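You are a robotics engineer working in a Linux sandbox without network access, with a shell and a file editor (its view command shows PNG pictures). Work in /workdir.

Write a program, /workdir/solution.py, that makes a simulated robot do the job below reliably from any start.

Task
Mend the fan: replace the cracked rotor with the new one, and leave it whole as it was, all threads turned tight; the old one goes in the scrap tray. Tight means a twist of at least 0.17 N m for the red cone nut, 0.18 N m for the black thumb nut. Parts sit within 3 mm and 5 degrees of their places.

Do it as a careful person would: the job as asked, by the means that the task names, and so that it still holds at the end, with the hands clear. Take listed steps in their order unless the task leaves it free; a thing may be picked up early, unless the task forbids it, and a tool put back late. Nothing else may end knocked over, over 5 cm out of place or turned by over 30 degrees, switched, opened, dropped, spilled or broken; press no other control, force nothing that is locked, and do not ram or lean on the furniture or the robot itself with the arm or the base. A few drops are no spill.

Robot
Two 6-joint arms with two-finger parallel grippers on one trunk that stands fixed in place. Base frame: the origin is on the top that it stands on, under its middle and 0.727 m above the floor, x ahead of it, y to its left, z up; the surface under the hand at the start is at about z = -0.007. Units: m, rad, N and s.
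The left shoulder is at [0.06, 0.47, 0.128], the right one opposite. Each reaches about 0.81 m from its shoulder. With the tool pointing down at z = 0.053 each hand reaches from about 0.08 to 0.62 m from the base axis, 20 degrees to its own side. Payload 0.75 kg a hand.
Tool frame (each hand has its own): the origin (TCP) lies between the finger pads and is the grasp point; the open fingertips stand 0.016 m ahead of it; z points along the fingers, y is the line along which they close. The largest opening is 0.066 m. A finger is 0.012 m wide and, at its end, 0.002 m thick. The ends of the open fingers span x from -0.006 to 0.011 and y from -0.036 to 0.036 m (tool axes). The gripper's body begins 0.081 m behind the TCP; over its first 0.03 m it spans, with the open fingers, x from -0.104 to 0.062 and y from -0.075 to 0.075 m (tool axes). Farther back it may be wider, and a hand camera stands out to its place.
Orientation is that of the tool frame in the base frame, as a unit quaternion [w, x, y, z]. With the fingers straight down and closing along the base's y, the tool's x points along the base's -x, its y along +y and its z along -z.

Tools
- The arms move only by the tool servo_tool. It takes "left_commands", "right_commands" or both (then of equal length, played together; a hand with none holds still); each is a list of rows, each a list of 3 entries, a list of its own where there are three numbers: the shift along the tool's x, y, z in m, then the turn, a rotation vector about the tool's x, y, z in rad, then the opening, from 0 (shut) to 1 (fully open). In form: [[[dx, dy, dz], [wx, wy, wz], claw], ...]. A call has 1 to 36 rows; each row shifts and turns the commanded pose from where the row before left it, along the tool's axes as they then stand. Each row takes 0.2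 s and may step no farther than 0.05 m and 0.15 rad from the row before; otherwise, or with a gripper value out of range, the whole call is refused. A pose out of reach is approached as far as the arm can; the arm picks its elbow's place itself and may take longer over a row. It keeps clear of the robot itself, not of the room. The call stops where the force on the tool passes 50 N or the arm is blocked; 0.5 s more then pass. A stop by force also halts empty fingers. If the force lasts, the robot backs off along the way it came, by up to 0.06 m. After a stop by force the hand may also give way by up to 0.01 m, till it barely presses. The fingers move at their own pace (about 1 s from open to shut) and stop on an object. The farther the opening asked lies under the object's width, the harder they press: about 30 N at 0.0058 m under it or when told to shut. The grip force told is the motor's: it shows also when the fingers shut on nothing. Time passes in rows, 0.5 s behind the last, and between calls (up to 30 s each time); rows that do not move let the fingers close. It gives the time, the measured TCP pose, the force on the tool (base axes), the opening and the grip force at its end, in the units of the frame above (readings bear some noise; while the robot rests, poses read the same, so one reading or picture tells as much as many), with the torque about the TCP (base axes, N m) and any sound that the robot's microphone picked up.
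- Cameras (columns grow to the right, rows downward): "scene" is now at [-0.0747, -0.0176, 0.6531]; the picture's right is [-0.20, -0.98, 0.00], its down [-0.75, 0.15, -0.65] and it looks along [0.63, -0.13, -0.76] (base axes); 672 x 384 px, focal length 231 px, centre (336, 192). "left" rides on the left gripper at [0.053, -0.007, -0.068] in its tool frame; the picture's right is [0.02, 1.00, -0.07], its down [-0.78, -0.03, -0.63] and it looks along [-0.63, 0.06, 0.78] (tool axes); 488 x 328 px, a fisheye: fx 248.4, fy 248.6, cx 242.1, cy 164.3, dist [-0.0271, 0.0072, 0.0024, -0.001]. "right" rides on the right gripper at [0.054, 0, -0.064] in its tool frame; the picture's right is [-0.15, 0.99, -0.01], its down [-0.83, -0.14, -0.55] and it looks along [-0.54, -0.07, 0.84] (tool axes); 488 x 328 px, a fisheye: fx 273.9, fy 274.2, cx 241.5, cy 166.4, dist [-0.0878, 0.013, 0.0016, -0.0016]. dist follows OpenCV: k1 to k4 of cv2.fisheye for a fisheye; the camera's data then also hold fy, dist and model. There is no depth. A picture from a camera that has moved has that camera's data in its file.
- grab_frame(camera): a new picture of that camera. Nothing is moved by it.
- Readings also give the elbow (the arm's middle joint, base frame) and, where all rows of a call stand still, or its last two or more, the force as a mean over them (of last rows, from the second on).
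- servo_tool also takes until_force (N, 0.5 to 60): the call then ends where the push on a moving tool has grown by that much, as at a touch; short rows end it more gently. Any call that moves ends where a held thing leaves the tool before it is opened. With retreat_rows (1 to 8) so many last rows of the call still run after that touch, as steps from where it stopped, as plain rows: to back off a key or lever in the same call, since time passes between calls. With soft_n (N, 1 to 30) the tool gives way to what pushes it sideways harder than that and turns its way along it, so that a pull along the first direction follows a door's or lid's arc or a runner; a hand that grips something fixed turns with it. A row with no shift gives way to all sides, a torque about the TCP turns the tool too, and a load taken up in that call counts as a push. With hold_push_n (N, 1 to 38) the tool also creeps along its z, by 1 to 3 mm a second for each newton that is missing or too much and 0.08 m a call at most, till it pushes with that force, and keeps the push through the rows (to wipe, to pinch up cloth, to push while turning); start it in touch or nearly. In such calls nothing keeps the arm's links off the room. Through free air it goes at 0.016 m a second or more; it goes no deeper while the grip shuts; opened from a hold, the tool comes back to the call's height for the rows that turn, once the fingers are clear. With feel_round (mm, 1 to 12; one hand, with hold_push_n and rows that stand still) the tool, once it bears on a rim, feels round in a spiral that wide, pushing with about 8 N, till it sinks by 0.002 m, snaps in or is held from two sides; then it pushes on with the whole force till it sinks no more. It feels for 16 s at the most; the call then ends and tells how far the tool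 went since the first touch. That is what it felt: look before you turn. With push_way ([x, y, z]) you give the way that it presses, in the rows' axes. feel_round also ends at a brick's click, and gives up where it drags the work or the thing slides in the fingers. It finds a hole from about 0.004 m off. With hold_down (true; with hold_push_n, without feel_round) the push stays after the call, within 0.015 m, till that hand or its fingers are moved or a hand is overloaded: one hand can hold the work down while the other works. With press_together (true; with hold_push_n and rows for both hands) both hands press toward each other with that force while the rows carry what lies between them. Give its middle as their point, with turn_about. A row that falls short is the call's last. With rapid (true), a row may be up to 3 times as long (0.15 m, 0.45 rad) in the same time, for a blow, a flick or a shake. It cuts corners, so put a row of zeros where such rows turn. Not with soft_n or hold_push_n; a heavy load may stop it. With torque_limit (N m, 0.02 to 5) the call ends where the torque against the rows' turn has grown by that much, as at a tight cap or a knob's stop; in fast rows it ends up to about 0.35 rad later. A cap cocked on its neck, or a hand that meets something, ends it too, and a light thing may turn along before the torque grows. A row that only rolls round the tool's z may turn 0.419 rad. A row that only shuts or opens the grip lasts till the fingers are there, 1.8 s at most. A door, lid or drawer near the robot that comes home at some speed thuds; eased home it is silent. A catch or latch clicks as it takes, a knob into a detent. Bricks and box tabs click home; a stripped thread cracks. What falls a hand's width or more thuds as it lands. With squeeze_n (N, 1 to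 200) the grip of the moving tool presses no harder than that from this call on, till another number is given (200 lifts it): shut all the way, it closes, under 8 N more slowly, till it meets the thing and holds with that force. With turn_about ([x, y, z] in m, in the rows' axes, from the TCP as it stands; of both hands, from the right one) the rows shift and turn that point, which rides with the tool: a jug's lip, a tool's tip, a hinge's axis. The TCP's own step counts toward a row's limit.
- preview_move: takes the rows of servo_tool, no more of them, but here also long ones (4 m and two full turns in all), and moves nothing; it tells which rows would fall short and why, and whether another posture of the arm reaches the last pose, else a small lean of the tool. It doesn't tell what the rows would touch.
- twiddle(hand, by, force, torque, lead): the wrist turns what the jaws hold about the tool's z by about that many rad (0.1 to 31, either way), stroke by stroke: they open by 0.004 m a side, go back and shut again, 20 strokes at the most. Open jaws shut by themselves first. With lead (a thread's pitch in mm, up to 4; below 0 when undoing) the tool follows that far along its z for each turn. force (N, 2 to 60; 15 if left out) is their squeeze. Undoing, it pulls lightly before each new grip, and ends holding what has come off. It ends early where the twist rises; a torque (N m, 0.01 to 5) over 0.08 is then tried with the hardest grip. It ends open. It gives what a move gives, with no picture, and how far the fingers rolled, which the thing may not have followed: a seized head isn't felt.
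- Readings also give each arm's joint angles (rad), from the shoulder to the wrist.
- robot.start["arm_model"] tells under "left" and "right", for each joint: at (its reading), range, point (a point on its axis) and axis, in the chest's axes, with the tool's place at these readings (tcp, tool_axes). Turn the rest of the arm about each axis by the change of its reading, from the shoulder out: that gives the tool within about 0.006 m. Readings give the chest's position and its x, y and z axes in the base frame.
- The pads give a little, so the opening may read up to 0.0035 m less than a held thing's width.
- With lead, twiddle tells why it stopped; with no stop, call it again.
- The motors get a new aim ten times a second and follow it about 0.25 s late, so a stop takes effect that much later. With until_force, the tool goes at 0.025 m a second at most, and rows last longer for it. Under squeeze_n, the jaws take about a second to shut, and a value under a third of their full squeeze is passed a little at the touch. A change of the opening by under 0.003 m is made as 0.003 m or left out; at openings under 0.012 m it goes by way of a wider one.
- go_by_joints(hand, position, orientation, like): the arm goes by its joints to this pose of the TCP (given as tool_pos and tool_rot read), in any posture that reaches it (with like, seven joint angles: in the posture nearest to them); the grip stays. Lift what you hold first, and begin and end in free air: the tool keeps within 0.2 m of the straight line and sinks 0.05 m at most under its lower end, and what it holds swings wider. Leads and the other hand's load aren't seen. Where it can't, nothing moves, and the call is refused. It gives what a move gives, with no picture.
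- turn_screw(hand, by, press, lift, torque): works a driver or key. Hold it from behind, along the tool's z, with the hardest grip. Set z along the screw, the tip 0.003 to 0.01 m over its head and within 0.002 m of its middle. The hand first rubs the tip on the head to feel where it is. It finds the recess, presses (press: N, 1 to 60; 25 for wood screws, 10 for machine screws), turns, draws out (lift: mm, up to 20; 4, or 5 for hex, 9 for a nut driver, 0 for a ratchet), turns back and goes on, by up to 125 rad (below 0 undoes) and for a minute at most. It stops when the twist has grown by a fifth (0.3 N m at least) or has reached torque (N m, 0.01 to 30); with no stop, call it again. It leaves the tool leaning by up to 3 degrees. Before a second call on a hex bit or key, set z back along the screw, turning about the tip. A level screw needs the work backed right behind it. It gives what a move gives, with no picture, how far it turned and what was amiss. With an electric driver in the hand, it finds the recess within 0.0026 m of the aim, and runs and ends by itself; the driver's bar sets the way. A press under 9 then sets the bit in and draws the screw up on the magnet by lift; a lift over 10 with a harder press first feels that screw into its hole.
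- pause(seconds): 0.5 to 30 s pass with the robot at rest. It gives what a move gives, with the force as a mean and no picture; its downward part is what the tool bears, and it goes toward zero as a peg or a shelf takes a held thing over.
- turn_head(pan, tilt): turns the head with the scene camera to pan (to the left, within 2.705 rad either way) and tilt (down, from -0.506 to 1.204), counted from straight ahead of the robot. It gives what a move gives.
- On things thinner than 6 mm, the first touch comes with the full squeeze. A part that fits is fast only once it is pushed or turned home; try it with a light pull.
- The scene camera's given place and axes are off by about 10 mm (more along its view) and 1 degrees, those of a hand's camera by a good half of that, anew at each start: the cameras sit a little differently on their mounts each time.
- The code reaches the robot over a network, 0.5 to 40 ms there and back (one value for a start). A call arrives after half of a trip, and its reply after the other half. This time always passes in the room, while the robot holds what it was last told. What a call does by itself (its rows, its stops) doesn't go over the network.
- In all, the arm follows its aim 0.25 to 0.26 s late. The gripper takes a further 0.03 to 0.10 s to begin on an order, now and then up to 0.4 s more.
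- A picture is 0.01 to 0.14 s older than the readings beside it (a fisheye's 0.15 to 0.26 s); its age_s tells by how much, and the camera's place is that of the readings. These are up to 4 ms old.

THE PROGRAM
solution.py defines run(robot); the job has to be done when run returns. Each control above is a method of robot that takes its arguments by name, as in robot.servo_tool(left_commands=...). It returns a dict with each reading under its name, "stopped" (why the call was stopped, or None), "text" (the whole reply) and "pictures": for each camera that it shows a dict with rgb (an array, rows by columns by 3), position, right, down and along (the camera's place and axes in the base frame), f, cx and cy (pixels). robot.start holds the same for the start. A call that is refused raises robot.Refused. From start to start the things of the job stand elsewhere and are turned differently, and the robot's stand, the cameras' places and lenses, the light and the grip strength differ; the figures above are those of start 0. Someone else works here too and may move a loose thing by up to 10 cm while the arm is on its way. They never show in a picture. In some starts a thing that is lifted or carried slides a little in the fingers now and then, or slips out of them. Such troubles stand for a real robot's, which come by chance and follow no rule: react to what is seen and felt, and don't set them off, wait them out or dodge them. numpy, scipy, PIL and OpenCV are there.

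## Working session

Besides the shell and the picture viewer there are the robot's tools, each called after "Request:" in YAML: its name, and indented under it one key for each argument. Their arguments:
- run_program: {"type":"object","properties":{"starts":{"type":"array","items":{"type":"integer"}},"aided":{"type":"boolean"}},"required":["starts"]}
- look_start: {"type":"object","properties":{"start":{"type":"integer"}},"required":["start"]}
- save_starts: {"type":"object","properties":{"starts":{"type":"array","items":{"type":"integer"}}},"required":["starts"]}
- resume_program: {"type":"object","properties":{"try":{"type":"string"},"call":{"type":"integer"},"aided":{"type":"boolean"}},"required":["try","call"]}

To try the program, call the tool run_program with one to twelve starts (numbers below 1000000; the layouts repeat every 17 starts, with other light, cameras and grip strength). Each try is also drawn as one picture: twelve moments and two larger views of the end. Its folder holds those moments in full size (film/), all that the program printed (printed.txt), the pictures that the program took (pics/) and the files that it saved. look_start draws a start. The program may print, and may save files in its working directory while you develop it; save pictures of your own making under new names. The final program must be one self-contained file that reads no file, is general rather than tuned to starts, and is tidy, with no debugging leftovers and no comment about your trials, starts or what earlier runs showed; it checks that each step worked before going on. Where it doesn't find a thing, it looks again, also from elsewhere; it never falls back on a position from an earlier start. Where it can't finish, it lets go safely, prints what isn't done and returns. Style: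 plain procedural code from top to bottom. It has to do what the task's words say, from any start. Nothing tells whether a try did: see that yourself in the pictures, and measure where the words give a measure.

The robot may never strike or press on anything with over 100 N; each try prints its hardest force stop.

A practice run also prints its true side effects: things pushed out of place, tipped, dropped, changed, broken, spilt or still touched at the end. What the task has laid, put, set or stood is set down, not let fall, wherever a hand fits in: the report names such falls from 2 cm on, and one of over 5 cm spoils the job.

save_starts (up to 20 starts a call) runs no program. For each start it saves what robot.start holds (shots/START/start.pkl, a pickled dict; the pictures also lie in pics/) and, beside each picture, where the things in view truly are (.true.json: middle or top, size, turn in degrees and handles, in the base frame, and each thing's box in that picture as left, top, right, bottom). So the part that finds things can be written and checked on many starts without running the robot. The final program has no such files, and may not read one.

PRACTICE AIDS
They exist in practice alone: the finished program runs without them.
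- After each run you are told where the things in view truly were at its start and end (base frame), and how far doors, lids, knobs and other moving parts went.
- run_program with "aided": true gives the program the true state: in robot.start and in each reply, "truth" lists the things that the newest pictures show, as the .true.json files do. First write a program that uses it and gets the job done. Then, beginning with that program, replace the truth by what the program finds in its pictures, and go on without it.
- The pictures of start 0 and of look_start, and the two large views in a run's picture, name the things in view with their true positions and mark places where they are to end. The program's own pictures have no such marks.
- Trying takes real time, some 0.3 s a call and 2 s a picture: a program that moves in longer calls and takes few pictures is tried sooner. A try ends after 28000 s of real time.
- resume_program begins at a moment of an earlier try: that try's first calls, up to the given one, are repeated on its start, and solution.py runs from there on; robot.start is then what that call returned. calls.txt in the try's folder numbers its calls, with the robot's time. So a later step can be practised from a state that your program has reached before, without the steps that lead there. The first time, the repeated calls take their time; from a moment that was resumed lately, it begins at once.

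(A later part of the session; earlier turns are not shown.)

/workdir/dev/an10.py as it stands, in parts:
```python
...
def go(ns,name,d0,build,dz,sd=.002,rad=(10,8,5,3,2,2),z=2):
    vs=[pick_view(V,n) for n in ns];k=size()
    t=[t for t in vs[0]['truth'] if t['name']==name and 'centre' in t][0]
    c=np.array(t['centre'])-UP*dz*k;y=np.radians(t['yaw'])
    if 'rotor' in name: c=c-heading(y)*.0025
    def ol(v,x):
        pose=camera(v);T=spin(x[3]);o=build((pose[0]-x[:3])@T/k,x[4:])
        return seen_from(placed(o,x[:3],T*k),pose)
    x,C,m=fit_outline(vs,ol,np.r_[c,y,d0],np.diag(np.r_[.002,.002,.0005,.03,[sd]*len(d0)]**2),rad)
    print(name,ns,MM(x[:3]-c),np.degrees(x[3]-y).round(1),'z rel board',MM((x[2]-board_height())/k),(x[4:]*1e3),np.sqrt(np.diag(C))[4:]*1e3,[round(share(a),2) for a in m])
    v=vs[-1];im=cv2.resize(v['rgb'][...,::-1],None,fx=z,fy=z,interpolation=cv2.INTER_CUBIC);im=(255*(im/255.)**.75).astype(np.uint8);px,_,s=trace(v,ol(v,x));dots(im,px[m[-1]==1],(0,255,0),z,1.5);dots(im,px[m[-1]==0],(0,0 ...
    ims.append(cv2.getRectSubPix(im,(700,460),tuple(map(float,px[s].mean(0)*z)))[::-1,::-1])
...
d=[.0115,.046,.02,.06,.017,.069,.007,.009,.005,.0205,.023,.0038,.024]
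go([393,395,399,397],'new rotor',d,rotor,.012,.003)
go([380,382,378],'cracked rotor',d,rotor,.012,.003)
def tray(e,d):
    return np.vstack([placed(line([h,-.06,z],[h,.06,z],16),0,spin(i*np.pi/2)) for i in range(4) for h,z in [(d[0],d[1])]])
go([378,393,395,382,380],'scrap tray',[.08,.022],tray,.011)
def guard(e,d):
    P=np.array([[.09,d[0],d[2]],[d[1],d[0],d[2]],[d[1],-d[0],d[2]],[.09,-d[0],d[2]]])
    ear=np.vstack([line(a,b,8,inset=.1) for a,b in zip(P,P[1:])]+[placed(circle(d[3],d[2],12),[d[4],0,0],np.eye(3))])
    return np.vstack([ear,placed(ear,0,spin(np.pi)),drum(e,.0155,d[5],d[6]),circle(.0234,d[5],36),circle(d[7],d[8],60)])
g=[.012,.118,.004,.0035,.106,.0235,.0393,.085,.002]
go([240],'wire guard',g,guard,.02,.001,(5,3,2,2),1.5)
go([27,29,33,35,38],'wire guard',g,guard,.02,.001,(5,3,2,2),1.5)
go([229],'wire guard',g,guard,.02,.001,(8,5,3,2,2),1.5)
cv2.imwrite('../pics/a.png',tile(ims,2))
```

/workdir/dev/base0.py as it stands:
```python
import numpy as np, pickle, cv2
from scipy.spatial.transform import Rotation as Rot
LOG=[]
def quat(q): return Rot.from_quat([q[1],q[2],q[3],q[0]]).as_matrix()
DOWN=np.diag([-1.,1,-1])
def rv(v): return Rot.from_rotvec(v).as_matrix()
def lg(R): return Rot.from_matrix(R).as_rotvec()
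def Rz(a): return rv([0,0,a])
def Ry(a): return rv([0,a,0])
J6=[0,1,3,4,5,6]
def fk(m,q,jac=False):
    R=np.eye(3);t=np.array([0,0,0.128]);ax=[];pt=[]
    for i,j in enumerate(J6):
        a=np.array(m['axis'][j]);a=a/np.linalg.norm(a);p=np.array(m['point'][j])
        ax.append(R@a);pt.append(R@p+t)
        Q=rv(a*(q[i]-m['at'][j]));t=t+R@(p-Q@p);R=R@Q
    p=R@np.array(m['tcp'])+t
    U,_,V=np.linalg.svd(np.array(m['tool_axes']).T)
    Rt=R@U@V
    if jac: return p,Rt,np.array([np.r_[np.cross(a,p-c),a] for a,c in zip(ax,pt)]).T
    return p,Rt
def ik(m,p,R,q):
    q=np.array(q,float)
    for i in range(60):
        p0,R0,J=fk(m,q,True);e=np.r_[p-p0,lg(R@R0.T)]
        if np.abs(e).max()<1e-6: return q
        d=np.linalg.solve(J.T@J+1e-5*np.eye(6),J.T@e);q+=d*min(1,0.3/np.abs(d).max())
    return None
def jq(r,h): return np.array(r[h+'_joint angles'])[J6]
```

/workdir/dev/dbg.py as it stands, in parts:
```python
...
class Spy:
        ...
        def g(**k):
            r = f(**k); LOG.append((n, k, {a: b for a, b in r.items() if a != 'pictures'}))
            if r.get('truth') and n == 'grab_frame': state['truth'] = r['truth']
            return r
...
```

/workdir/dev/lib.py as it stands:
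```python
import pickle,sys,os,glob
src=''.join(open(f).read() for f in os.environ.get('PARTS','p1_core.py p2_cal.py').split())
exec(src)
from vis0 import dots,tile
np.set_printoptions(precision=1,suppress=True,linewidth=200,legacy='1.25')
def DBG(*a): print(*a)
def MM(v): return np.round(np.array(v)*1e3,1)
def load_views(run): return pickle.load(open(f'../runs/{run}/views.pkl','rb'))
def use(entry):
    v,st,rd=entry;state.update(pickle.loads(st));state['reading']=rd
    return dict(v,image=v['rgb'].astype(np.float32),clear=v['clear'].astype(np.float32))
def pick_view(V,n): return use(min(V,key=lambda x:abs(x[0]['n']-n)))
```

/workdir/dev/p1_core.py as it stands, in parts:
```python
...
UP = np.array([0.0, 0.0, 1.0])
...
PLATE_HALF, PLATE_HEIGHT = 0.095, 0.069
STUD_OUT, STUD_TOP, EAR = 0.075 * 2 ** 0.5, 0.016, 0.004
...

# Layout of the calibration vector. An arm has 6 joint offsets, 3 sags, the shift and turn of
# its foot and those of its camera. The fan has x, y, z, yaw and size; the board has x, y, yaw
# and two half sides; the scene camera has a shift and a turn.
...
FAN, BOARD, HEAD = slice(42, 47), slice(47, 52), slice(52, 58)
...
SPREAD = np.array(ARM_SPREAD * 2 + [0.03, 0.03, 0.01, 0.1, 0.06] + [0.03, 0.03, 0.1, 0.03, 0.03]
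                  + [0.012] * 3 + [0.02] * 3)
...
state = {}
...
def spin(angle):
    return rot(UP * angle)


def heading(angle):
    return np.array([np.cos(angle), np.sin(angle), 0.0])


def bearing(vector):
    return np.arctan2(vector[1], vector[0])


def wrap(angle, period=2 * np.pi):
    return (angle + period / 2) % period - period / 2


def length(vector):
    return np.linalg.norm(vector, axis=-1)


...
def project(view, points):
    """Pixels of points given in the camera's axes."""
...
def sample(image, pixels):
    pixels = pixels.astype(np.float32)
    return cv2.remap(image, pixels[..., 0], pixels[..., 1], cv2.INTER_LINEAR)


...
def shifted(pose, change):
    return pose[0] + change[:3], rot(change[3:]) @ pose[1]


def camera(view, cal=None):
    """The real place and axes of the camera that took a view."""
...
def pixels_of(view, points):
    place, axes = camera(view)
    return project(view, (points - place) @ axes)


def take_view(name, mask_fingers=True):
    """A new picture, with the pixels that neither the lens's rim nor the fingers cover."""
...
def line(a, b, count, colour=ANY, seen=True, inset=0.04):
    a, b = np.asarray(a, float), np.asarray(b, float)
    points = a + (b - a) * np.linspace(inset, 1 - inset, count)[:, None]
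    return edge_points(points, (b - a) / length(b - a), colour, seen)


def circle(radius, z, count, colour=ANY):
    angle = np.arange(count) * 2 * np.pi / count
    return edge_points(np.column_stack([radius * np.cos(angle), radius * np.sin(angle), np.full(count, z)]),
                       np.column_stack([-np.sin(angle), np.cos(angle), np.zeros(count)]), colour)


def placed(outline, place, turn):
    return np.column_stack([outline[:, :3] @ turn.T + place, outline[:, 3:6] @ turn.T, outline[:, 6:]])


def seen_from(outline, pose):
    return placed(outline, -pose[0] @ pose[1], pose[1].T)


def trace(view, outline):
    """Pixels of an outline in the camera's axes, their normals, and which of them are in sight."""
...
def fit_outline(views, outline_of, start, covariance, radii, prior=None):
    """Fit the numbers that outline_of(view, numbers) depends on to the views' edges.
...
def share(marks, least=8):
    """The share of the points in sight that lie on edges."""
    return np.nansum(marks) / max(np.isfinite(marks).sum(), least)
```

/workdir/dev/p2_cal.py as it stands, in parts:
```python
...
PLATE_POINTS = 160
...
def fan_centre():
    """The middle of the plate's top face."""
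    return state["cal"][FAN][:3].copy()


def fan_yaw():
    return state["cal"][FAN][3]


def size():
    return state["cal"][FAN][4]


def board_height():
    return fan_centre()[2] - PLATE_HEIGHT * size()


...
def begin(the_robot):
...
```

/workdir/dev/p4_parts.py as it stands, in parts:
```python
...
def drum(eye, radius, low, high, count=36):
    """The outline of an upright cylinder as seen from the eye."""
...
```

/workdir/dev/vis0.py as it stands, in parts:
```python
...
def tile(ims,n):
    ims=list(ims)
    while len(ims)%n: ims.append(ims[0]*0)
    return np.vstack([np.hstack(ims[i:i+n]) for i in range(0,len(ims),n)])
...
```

View /workdir/pics/a.png

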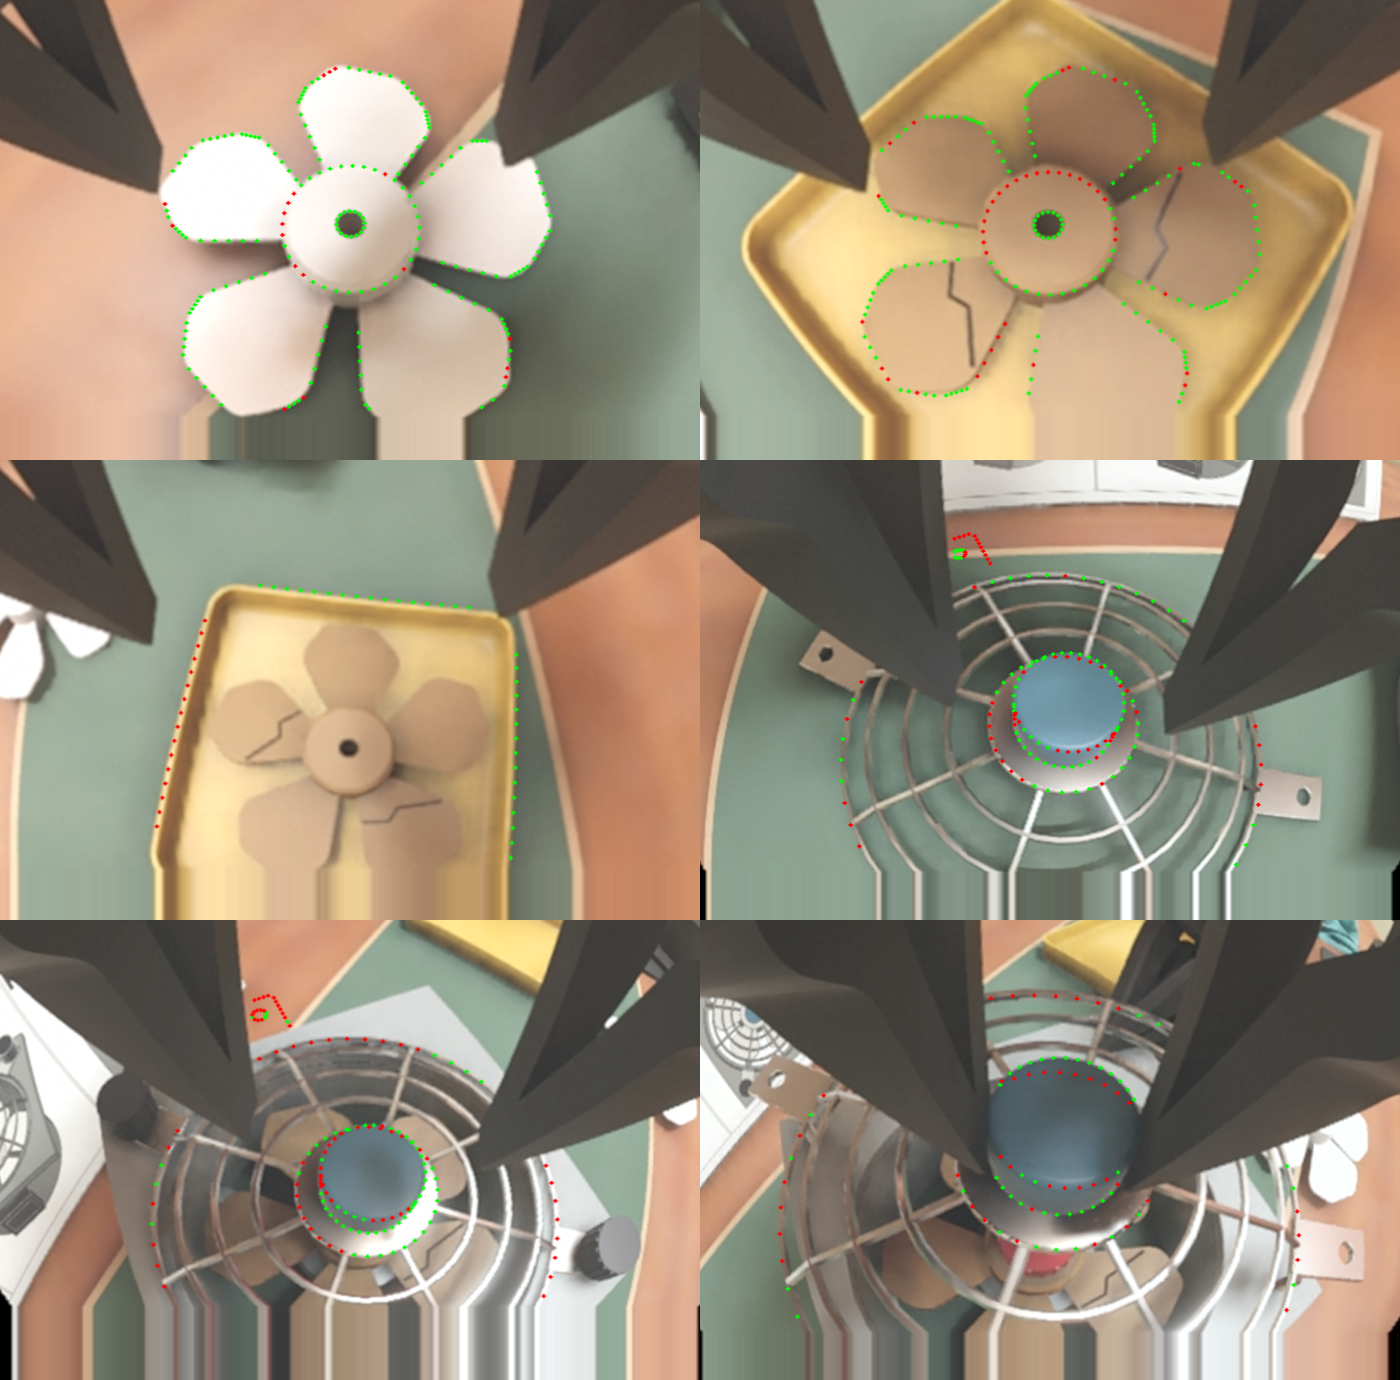

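```bash
cd /workdir/dev; python3 - <<'E'
s=open('an10.py').read()
s=s.replace("    if 'rotor' in name","    if 'guard' in name: y+=np.pi/4\n    if 'rotor' in name")
s=s.replace("go([393,395,399,397]","#").replace("go([380,382,378]","#").replace("go([378,393","#").replace("go([27,29","#")
s=s.replace("circle(d[7],d[8],60)])","circle(d[7],d[8],6)])").replace("g=[.012,.118,.004,.0035,.106,.0235,.0393,.085,.002]","g=[.011,.116,.003,.0035,.106,.024,.039,.0835,.002]")
s=s.replace("cv2.imwrite(","""go([233],'wire guard',g,guard,.02,.001,(8,5,3,2,2),1.5)
def shaft(e,d): return np.vstack([circle(d[0],d[1],36),circle(d[2],d[3],24),drum(e,d[4],.04,d[5],16)])
go([384,386,390,388],'exhaust fan frame',[.028,.027,.008,.031,.003,.071],shaft,.0425,.002,(8,5,3,2,2),3)
cv2.imwrite(""")
open('an11.py','w').write(s)
E
python3 an11.py
```

```text
wire guard [240] [-1.3  1.1  0.2] 0.1 z rel board -0.7 [  9.7 116.5   3.5   3.6 105.8  24.5  39.2  82.7   1.5] [0.1 0.3 0.5 0.1 0.3 0.4 0.4 0.6 0.8] [0.76]
wire guard [229] [ 0.1  1.6 -0.1] -0.7 z rel board 110.0 [  9.6 115.8   4.    3.9 105.2  23.3  38.7  83.    1.6] [0.1 0.4 0.4 0.1 0.4 0.5 0.4 0.7 0.7] [0.67]
wire guard [233] [-0.4  1.4  0.2] 0.0 z rel board 41.2 [  9.9 116.8   4.4   3.9 105.7  23.3  38.6  83.8   2.4] [0.1 0.4 0.4 0.1 0.3 0.5 0.4 0.8 0.7] [0.71]
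exhaust fan frame [384, 386, 390, 388] [ 0.   1.4 -0.1] 0.0 z rel board -1.0 [29.5 27.9  8.5 31.5  2.  67.2] [0.1 0.5 0.1 0.5 0.  0.4] [0.7, 0.72, 0.66, 0.7]
```

View /workdir/pics/a.png

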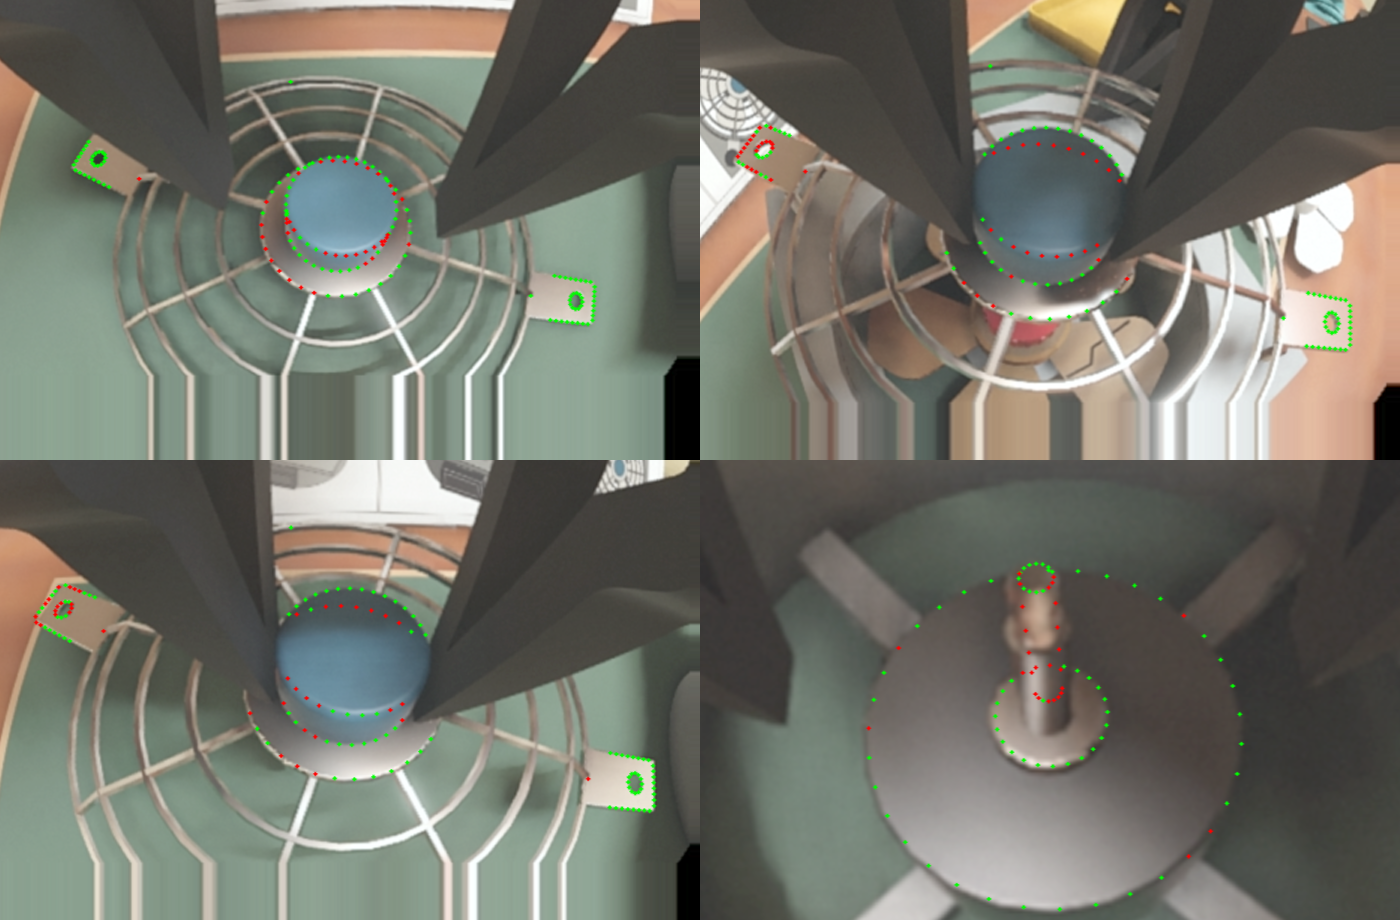

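```bash
cd /workdir/dev; mkdir -p old; cp p*.py old/; rm p3.py p4_parts.py; cat > p3_see.py <<'E'
# ---------------------------------------------------------------- seeing the parts
# A part's pose is the middle of its underside and its axes.

def drum(eye, radius, low, high, count=36):
    """The outline of an upright cylinder as seen from the eye."""
    rims = [circle(radius, low, count), circle(radius, high, count)]
    for rim, faces_eye in zip(rims, (eye[2] < low, eye[2] > high)):
        rim[:, 9] = faces_eye | (((eye - rim[:, :3])[:, :2] * rim[:, :2]).sum(1) > 0)
    half = np.arccos(min(1.0, radius / (length(eye[:2]) + 1e-9)))
    flanks = [heading(bearing(eye) + side * half) * radius for side in (1, -1)]
    return np.vstack(rims + [line(at + UP * low, at + UP * high, 4, seen=half > 0.3, inset=0.2) for at in flanks])


def chain(corners, count, inset=0.15):
    return np.vstack([line(a, b, count, inset=inset) for a, b in zip(corners, corners[1:])])


def all_round(outline, times):
    return np.vstack([placed(outline, 0.0, spin(i * 2 * np.pi / times)) for i in range(times)])


def shape_outline(name, eye):
    """A part's outline at size 1, in its own axes."""
    if name in THUMB_NUTS:
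        return drum(eye, 0.0125, 0.0, 0.0158)
    if name == "cone nut":
        return np.vstack([drum(eye, 0.0152, 0.0, 0.0133), circle(0.005, 0.0226, 12)])
    if name in ROTORS:
        half = np.array([[24, 12, 11.3], [47.7, 24.8, 13.9], [57.3, 22.5, 13.4], [69.4, 11.8, 11.2]])
        blade = np.vstack([half, half[::-1] * [1, -1, -1] + [0, 0, 17.6]]) / 1000
        return np.vstack([all_round(chain(blade, 3, 0.22), 5), circle(0.0211, 0.0219, 30), circle(0.0042, 0.0243, 16)])
    if name == "guard":
        ear = chain(np.array([[90, 9.8, 4], [116.3, 9.8, 4], [116.3, -9.8, 4], [90, -9.8, 4]]) / 1000, 8)
        hole = placed(circle(0.0038, EAR, 12), [STUD_OUT, 0, 0], np.eye(3))
        return np.vstack([all_round(np.vstack([ear, hole]), 2), drum(eye, 0.0155, 0.0236, 0.0388, 24),
                          circle(0.0234, 0.0236, 24)])
    if name == "tray":
        return all_round(line([0.08, -0.066, 0.0215], [0.08, 0.066, 0.0215], 20), 4)
    plate = all_round(line([PLATE_HALF, -PLATE_HALF, PLATE_HEIGHT], [PLATE_HALF, PLATE_HALF, PLATE_HEIGHT], 20), 4)
    return np.vstack([plate, circle(0.077, PLATE_HEIGHT, 24)])


def part_outline(view, name, pose):
    place, turn = pose
    return placed(shape_outline(name, (camera(view)[0] - place) @ turn / size()), place, turn * size())


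def fit_part(view, name, pose, shift, tilt, swing, radii=(8, 5, 3, 2)):
    """The pose of a part that is known to within this shift, tilt and swing, and how well it fits."""
    def outline_of(view, change):
        return seen_from(part_outline(view, name, shifted(pose, change)), camera(view))

    spread = np.r_[np.broadcast_to(shift, 3), tilt, tilt, swing if PARTS[name]["sides"] else 1e-4]
    change, _, marks = fit_outline([view], outline_of, np.zeros(6), np.diag(spread ** 2), radii)
    FIT([view], name, outline_of, change, marks)
    return shifted(pose, change), share(marks[0], 24)


def edge_grain(view, blur):
    """At each pixel, the doubled angle of the edge there, as a vector of length 0 to 1."""
    down, right = np.gradient(cv2.GaussianBlur(view["image"], (0, 0), blur), axis=(0, 1))
    grain = np.dstack([(down ** 2 - right ** 2).sum(2), (-2 * right * down).sum(2)])
    return grain * (view["clear"] / ((right ** 2 + down ** 2).sum(2) + float(5 / blur) ** 2))[..., None]


def edge_support(view, grain, outline, shifts):
    """For each shift of an outline, how well the picture's edges run along it (up to 1)."""
    place, axes = camera(view)
    outline = outline[outline[:, 9] > 0]
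    points = (outline[:, :3] + shifts[:, None] - place) @ axes
    pixels = project(view, points)
    way = project(view, points + 1e-4 * outline[:, 3:6] @ axes) - pixels
    double, found = 2 * np.arctan2(way[..., 1], way[..., 0]), sample(grain, pixels)
    total = (found[..., 0] * np.cos(double) + found[..., 1] * np.sin(double)).sum(1)
    return total / np.maximum(sample(view["clear"], pixels).sum(1), 0.4 * len(outline))


def grid(span, step):
    steps = np.arange(-int(span / step), int(span / step) + 1) * step
    return np.stack(np.meshgrid(steps, steps, [0.0]), -1).reshape(-1, 3)


def colours_at(view, points):
    """The logarithms of red, green and blue at these points, and which of them are in sight."""
    pixels = pixels_of(view, points)
    return np.log(sample(cv2.blur(view["image"], (3, 3)), pixels) + 10), sample(view["clear"], pixels) > 0.5


def has_colour(view, name, pose, shifts):
    """For each shift, whether the part's top would lie on its own colour."""
    part = PARTS[name]
    spots = placed(circle(*part["top"], 8), pose[0], pose[1] * size())[:, :3]
    colours, seen = colours_at(view, spots + shifts[:, None])
    warmth, green = colours[..., 0] - colours[..., 2], colours[..., 1] - colours[..., [0, 2]].max(-1)
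    fits = (warmth > part["warmth"][0]) & (warmth < part["warmth"][1]) & (green < 0.06)
    return (fits & seen).sum(1) > 0.55 * seen.sum(1)


def search(view, name, pose, span, swing=np.pi):
    """The pose near this one where the picture looks most like the part, or None."""
    pixel = length(pose[0] - camera(view)[0]) / view["f"]
    step = max(0.001, 1.5 * pixel, span / 60)
    shifts = grid(span, step)
    shifts = shifts[has_colour(view, name, pose, shifts)]
    grain, best = edge_grain(view, max(1.2, 0.55 * step / pixel)), (0.2, None)
    sides, turn_step = PARTS[name]["sides"], 1.5 * step / 0.1
    count = int(min(swing, np.pi / sides) / turn_step) + 1 if sides else 0
    for yaw in np.arange(-count, count + 1) * turn_step if len(shifts) else ():
        turn = pose[1] @ spin(yaw)
        support = edge_support(view, grain, part_outline(view, name, (pose[0], turn))[::2], shifts)
        if support.max() > best[0]:
            best = support.max(), (pose[0] + shifts[support.argmax()], turn)
    DBG("search", name, len(shifts), best[0], best[1] and MM(best[1][0] - pose[0]))
    return best[1]


def find_part(view, name, pose, span, swing=np.pi, height=0.002, tilt=0.01, least=0.5):
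    """The part's measured pose, or None where the view doesn't show it near this pose."""
    pose = search(view, name, pose, span, swing)
    if pose is None:
        return None
    pose, quality = fit_part(view, name, pose, (0.003, 0.003, height), tilt, 0.04,
                             (12, 8, 5, 3, 2) if tilt > 0.03 else (5, 3, 2))
    return pose if quality > least else None


def find_board(view):
    """The middle, yaw and half sides of the board's green face, or None."""
    points = grid(0.52, 0.004) + [0.3, 0, 0]
    side = round(len(points) ** 0.5)
    colours, seen = colours_at(view, points.reshape(side, side, 3))
    green = seen & (colours[..., 1] - colours[..., 0] > 0.12) & (colours[..., 1] > colours[..., 2] - 0.05)
    labels = ndimage.label(ndimage.binary_opening(green, iterations=2))[0].ravel()
    green = (labels > 0) & (np.bincount(labels)[labels] > 200)
    if green.sum() < 3000:
        return None
    (x, y), sides, angle = cv2.minAreaRect(points[green, :2].astype(np.float32))
    return x, y, wrap(np.radians(angle), np.pi / 2), min(sides) / 2, max(sides) / 2


def find_bench(view):
    """Place the board and the fan roughly from a view of the scene camera."""
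    board = find_board(view)
    if board is None:
        return False
    fits = []
    for scale in (0.95, 1.0, 1.06):
        state["cal"][BOARD], state["cal"][FAN] = board, (0, 0, 0, 0, scale)
        pose = search(view, "whole fan", (np.array([*board[:2], 0.003]), np.eye(3)), 0.3)
        if pose is not None:
            state["cal"][FAN] = *(pose[0] + UP * PLATE_HEIGHT * scale), bearing(pose[1][:, 0]), scale
            cal, covariance, marks = fit_outline([view], bench_outline, state["cal"], np.diag(SPREAD ** 2), (4, 3, 2, 2))
            fits.append((share(marks[0][:PLATE_POINTS], 40), cal, covariance))
    quality, cal, covariance = max(fits, key=lambda fit: fit[0], default=(0, None, None))
    DBG("bench", [round(fit[0], 2) for fit in fits])
    if quality < 0.5:
        return False
    state["cal"], state["covariance"] = cal, covariance + np.diag((0.15 * SPREAD) ** 2)
    return True


E
python3 - <<'E'
s=open('p1_core.py').read()
s=s.replace('''
# Layout of the calibration''','''
# For each part: its radius; its width and the fingertips' height where it is gripped; how many
# like sides it has; a ring (radius, height) on its top, and the range of log(red / blue) there.
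THUMB_NUTS, ROTORS = ("near thumb nut", "far thumb nut"), ("old rotor", "new rotor")
THUMB_NUT = dict(radius=0.013, width=0.024, tips=0.004, sides=0, top=(0.007, 0.016), warmth=(-0.3, 0.45))
ROTOR = dict(radius=0.071, width=0.041, tips=0.016, sides=5, top=(0.014, 0.024))
PARTS = {
    "near thumb nut": THUMB_NUT,
    "far thumb nut": THUMB_NUT,
    "cone nut": dict(radius=0.016, width=0.029, tips=0.0045, sides=0, top=(0.008, 0.02), warmth=(0.25, 9)),
    "guard": dict(radius=0.117, width=0.031, tips=0.027, sides=2, top=(0.009, 0.04), warmth=(-9, -0.1)),
    "old rotor": dict(ROTOR, warmth=(0.25, 9)),
    "new rotor": dict(ROTOR, warmth=(-0.25, 0.25)),
    "tray": dict(radius=0.11, sides=4, top=(0.07, 0.012), warmth=(0.3, 9)),
    "fan": dict(sides=4, top=(0.09, PLATE_HEIGHT), warmth=(-0.3, 0.35)),
    "whole fan": dict(sides=4, top=(0.006, PLATE_HEIGHT + 0.04), warmth=(-9, -0.15)),
}

# Layout of the calibration''')
open('p1_core.py','w').write(s)
s=open('lib.py').read()
s=s.replace("'p1_core.py p2_cal.py'","' '.join(sorted(glob.glob('p[0-9]_*.py')))")+'''
def FIT(views,kind,outline_of,change,marks): state['lastfit']=(trace(views[-1],outline_of(views[-1],change))[0],marks[-1]);DBG('fit',kind,MM(change),round(share(np.hstack(marks),24),2))
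def FOLLOW(*a): pass
def CHECK(*a): pass
'''
open('lib.py','w').write(s)
E
cat > t_scene.py <<'E'
from lib import *
import lib,time
msgs=[]
lib.DBG=lambda *a:msgs.append(a)
for s in map(int,sys.argv[1:]):
    class Rb:
        start=pickle.load(open(f'../shots/{s}/start.pkl','rb'))
        def grab_frame(camera): return Rb.start
    begin(Rb);import json;T=json.load(open(f'../shots/{s}/pics/000_scene.true.json'))['things'];g=lambda n:[t for t in T if t['name']==n and 'centre' in t][0]
    t0=time.time();v=take_view('scene');msgs.clear();ok=find_bench(v);f=g('exhaust fan frame');e=fan_centre()[:2]-f['centre'][:2]
    out=[s,ok,msgs[-1][1],MM(e).round(0),round(wrap(np.degrees(fan_yaw())-f['yaw'],90),1),'k%.2f'%(size()-f['size'][0]/.19),'z',MM(board_height()-f['foot_top_z'][0]),'b',MM(state['cal'][BOARD][:2]-g('fan repair board')['centre'][:2]-e).round(0)]
    for n,tn in(('new rotor','new rotor'),('tray','scrap tray')):
        p=search(v,n,(np.array([.3,-.15,board_height()]),np.eye(3)),.33)
        out+=[n[-5:],msgs[-1][2],round(float(msgs[-1][3]),2),p and MM(p[0][:2]-g(tn)['centre'][:2]-e).round(0)]
    print(*out,'%.0fs'%(time.time()-t0))
E
python3 t_scene.py $(seq 0 16)
```

```text
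Traceback (most recent call last):
  File "/workdir/dev/t_scene.py", line 11, in <module>
    out=[s,ok,msgs[-1][1],MM(e).round(0),round(wrap(np.degrees(fan_yaw())-f['yaw'],90),1),'k%.2f'%(size()-f['size'][0]/.19),'z',MM(board_height()-f['foot_top_z'][0]),'b',MM(state['cal'][BOARD][:2]-g('fan repair board')['centre'][:2]-e).round(0)]
              ~~~~^^^^
IndexError: list index out of range
```

Request:
save_starts:
  starts: [17,18,19,20,21,22,23,24,25,26,27,28,29,30,31,32,33,34,35,36]

```text
shots/17: start.pkl, pics/000_scene.true.json, pics/000_right.true.json, pics/000_left.true.json
shots/18: start.pkl, pics/000_scene.true.json, pics/000_right.true.json, pics/000_left.true.json
shots/19: start.pkl, pics/000_scene.true.json, pics/000_right.true.json, pics/000_left.true.json
shots/20: start.pkl, pics/000_scene.true.json, pics/000_right.true.json, pics/000_left.true.json
shots/21: start.pkl, pics/000_scene.true.json, pics/000_right.true.json, pics/000_left.true.json
shots/22: start.pkl, pics/000_scene.true.json, pics/000_right.true.json, pics/000_left.true.json
shots/23: start.pkl, pics/000_scene.true.json, pics/000_right.true.json, pics/000_left.true.json
shots/24: start.pkl, pics/000_scene.true.json, pics/000_right.true.json, pics/000_left.true.json
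shots/25: start.pkl, pics/000_scene.true.json, pics/000_right.true.json, pics/000_left.true.json
shots/26: start.pkl, pics/000_scene.true.json, pics/000_right.true.json, pics/000_left.true.json
shots/27: start.pkl, pics/000_scene.true.json, pics/000_right.true.json, pics/000_left.true.json
shots/28: start.pkl, pics/000_scene.true.json, pics/000_right.true.json, pics/000_left.true.json
shots/29: start.pkl, pics/000_scene.true.json, pics/000_right.true.json, pics/000_left.true.json
shots/30: start.pkl, pics/000_scene.true.json, pics/000_right.true.json, pics/000_left.true.json
shots/31: start.pkl, pics/000_scene.true.json, pics/000_right.true.json, pics/000_left.true.json
shots/32: start.pkl, pics/000_scene.true.json, pics/000_right.true.json, pics/000_left.true.json
shots/33: start.pkl, pics/000_scene.true.json, pics/000_right.true.json, pics/000_left.true.json
shots/34: start.pkl, pics/000_scene.true.json, pics/000_right.true.json, pics/000_left.true.json
shots/35: start.pkl, pics/000_scene.true.json, pics/000_right.true.json, pics/000_left.true.json
shots/36: start.pkl, pics/000_scene.true.json, pics/000_right.true.json, pics/000_left.true.json
```

```bash
cd /workdir/dev; cat > t_col.py <<'E'
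from lib import *
import json
np.set_printoptions(precision=2)
R=[]
for s in range(37):
    class Rb:
        start=pickle.load(open(f'../shots/{s}/start.pkl','rb'))
        def grab_frame(camera): return Rb.start
    begin(Rb);T=json.load(open(f'../shots/{s}/pics/000_scene.true.json'))['things'];g=lambda n:np.array([t for t in T if t['name']==n and 'centre' in t][0]['centre'])
    v=take_view('scene');row=[]
    fy=np.radians([t for t in T if t['name']=='exhaust fan frame'][0]['yaw'])
    for p,sp in((g('fan repair board')+[-.03,.28,0],.05),([.07,.15,0],.03),(g('wire guard')+[0,0,.02],.0),(g('new rotor'),.025),(g('scrap tray'),.04),([0,-.45,0],.03)):
        c,seen=colours_at(v,(grid(sp or .025,.002)+p)[None]);c=c[0]
        if not sp: c=c[np.argsort(c[:,0]-c[:,2])[:60]]
        c=np.median(c,0);row+=[c[1]-c[0],c[0]-c[2]]
    R.append(row)
R=np.array(R)
for i,n in enumerate('board table knob rotor tray base'.split()): print(n,'G-R',np.percentile(R[:,2*i],[0,10,50,90,100]),'R-B',np.percentile(R[:,2*i+1],[0,10,50,90,100]))
E
python3 t_col.py
```

```text
Traceback (most recent call last):
  File "/workdir/dev/t_col.py", line 12, in <module>
    for p,sp in((g('fan repair board')+[-.03,.28,0],.05),([.07,.15,0],.03),(g('wire guard')+[0,0,.02],.0),(g('new rotor'),.025),(g('scrap tray'),.04),([0,-.45,0],.03)):
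                 ~^^^^^^^^^^^^^^^^^^^^
  File "/workdir/dev/t_col.py", line 9, in <lambda>
    begin(Rb);T=json.load(open(f'../shots/{s}/pics/000_scene.true.json'))['things'];g=lambda n:np.array([t for t in T if t['name']==n and 'centre' in t][0]['centre'])
                                                                                                        ~~~~~~~~~~~~~~~~~~~~~~~~~~~~~~~~~~~~~~~~~~~~~~~~^^^
IndexError: list index out of range
```

```bash
cd /workdir/dev; python3 -c "
import pickle,cv2,numpy as np
from vis0 import tile
ims=[]
for s in range(17,37):
    S=pickle.load(open(f'../shots/{s}/start.pkl','rb'))
    im=cv2.resize(S['pictures']['scene']['rgb'][...,::-1],(392,224),interpolation=cv2.INTER_AREA);cv2.putText(im,str(s),(5,20),0,.6,(0,255,255),2);ims.append(im);print(s,S['head pan, tilt'],S['pictures']['scene']['f'],end='; ')
cv2.imwrite('../pics/a.png',tile(ims,4))
"
```

```text
17 [0.166, 0.939] 268.1; 18 [0.003, 0.922] 297.0; 19 [-0.195, 0.96] 312.0; 20 [-0.017, 0.939] 270.5; 21 [-0.143, 0.918] 243.9; 22 [-0.122, 0.909] 259.1; 23 [-0.003, 0.874] 301.5; 24 [-0.159, 1.04] 315.4; 25 [0.127, 0.923] 314.0; 26 [0.133, 1.133] 296.3; 27 [-0.08, 0.99] 297.1; 28 [0.117, 1.054] 262.8; 29 [-0.197, 0.929] 310.7; 30 [-0.178, 0.988] 252.1; 31 [0.031, 0.901] 237.5; 32 [0.157, 1.115] 271.2; 33 [-0.148, 1.154] 280.8; 34 [-0.099, 0.979] 285.3; 35 [-0.047, 0.941] 286.1; 36 [-0.098, 1.035] 311.3; 
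```

View /workdir/pics/a.png

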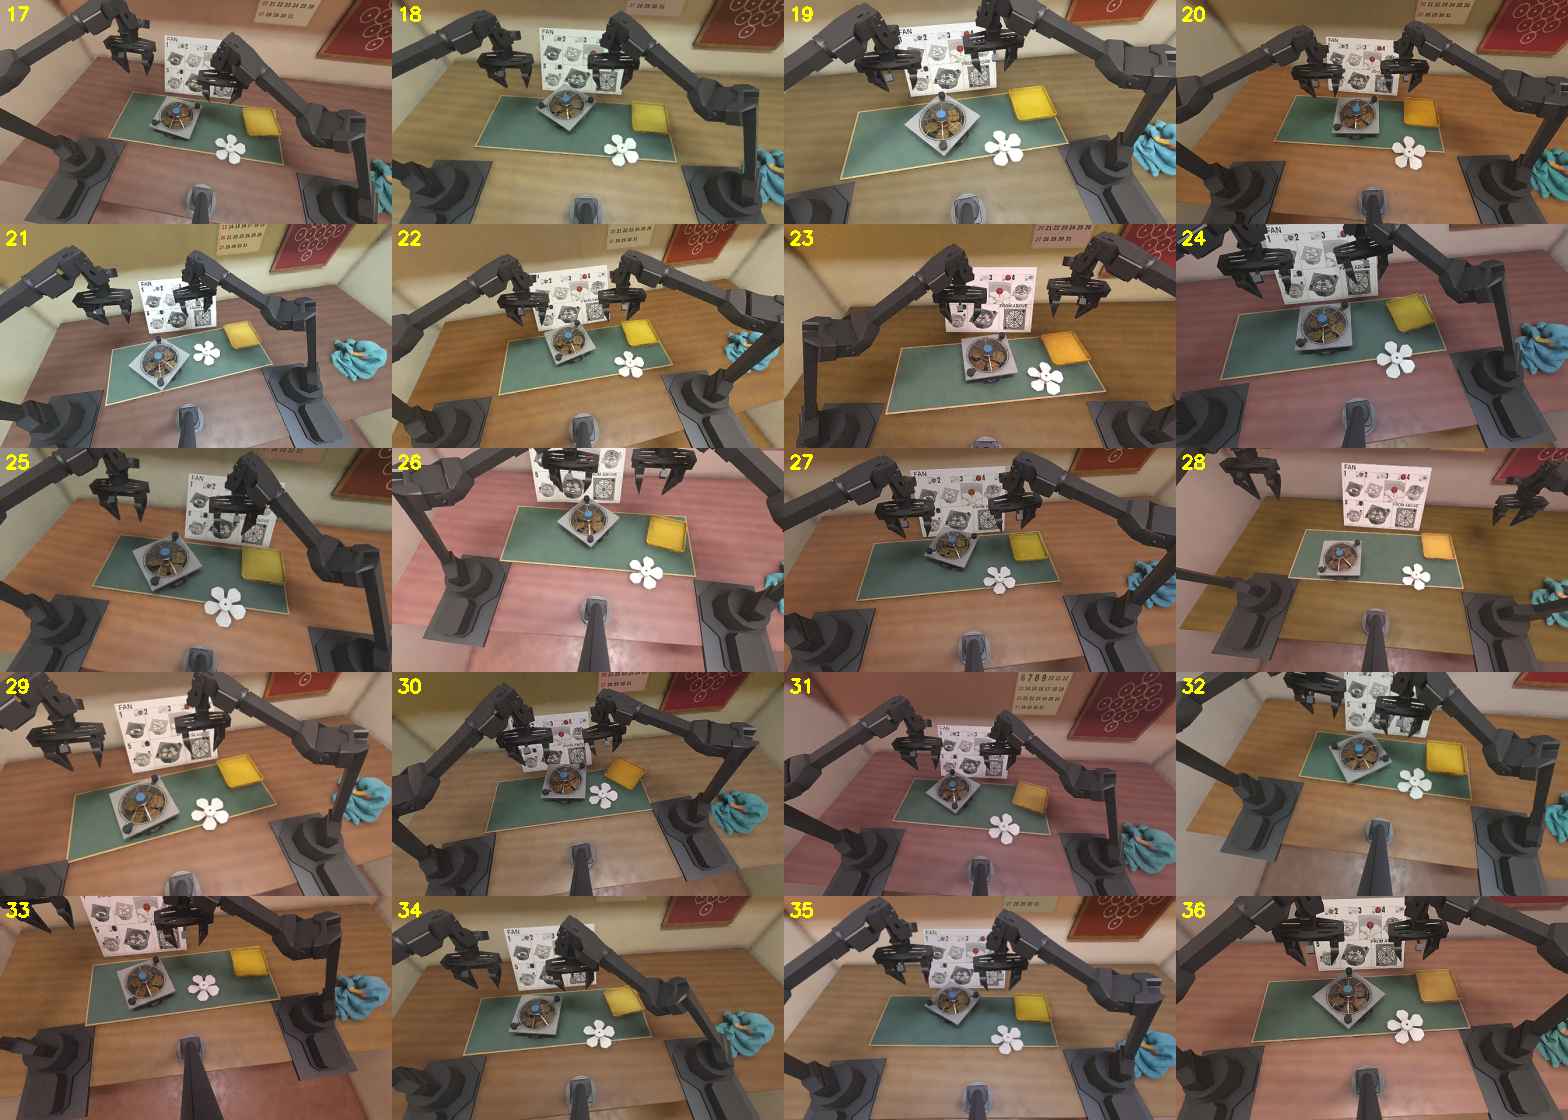

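```bash
cd /workdir/dev; cat >> lib.py <<'E'
import json
def shot(s):
    class Rb:
        start=pickle.load(open(f'../shots/{s}/start.pkl','rb'))
        def grab_frame(camera): return Rb.start
    begin(Rb);T=sum([json.load(open(f))['things'] for n in (s,s%17,s%17+17) for f in glob.glob(f'../shots/{n}/pics/*.true.json')],[])
    return lambda n:[t for t in T if t['name']==n and 'centre' in t][0]
E
python3 - <<'E'
import re
for f in ('t_col.py','t_scene.py'):
    s=open(f).read();a=s.index('    class Rb');b=s.index('\n',s.index('    begin(Rb)'))
    s=s[:a]+("    G=shot(s);g=lambda n:np.array(G(n)['centre'])" if 'col' in f else "    g=shot(s)")+s[b:]
    s=re.sub(r'    fy=.*\n','',s)
    open(f,'w').write(s)
E
python3 t_col.py
```

```text
board G-R [0.06 0.1  0.17 0.25 0.29] R-B [-0.26 -0.17 -0.06  0.02  0.06]
table G-R [-0.36 -0.33 -0.24 -0.15  0.  ] R-B [0.   0.25 0.48 0.64 0.69]
knob G-R [0.19 0.25 0.33 0.47 0.53] R-B [-0.76 -0.69 -0.55 -0.46 -0.39]
rotor G-R [-0.12 -0.07 -0.02  0.03  0.07] R-B [-0.12 -0.04  0.03  0.09  0.13]
tray G-R [-0.37 -0.3  -0.21 -0.11 -0.06] R-B [0.79 0.87 1.12 1.35 1.48]
base G-R [-0.12 -0.09 -0.04  0.03  0.06] R-B [-0.11 -0.06  0.03  0.11  0.12]
```

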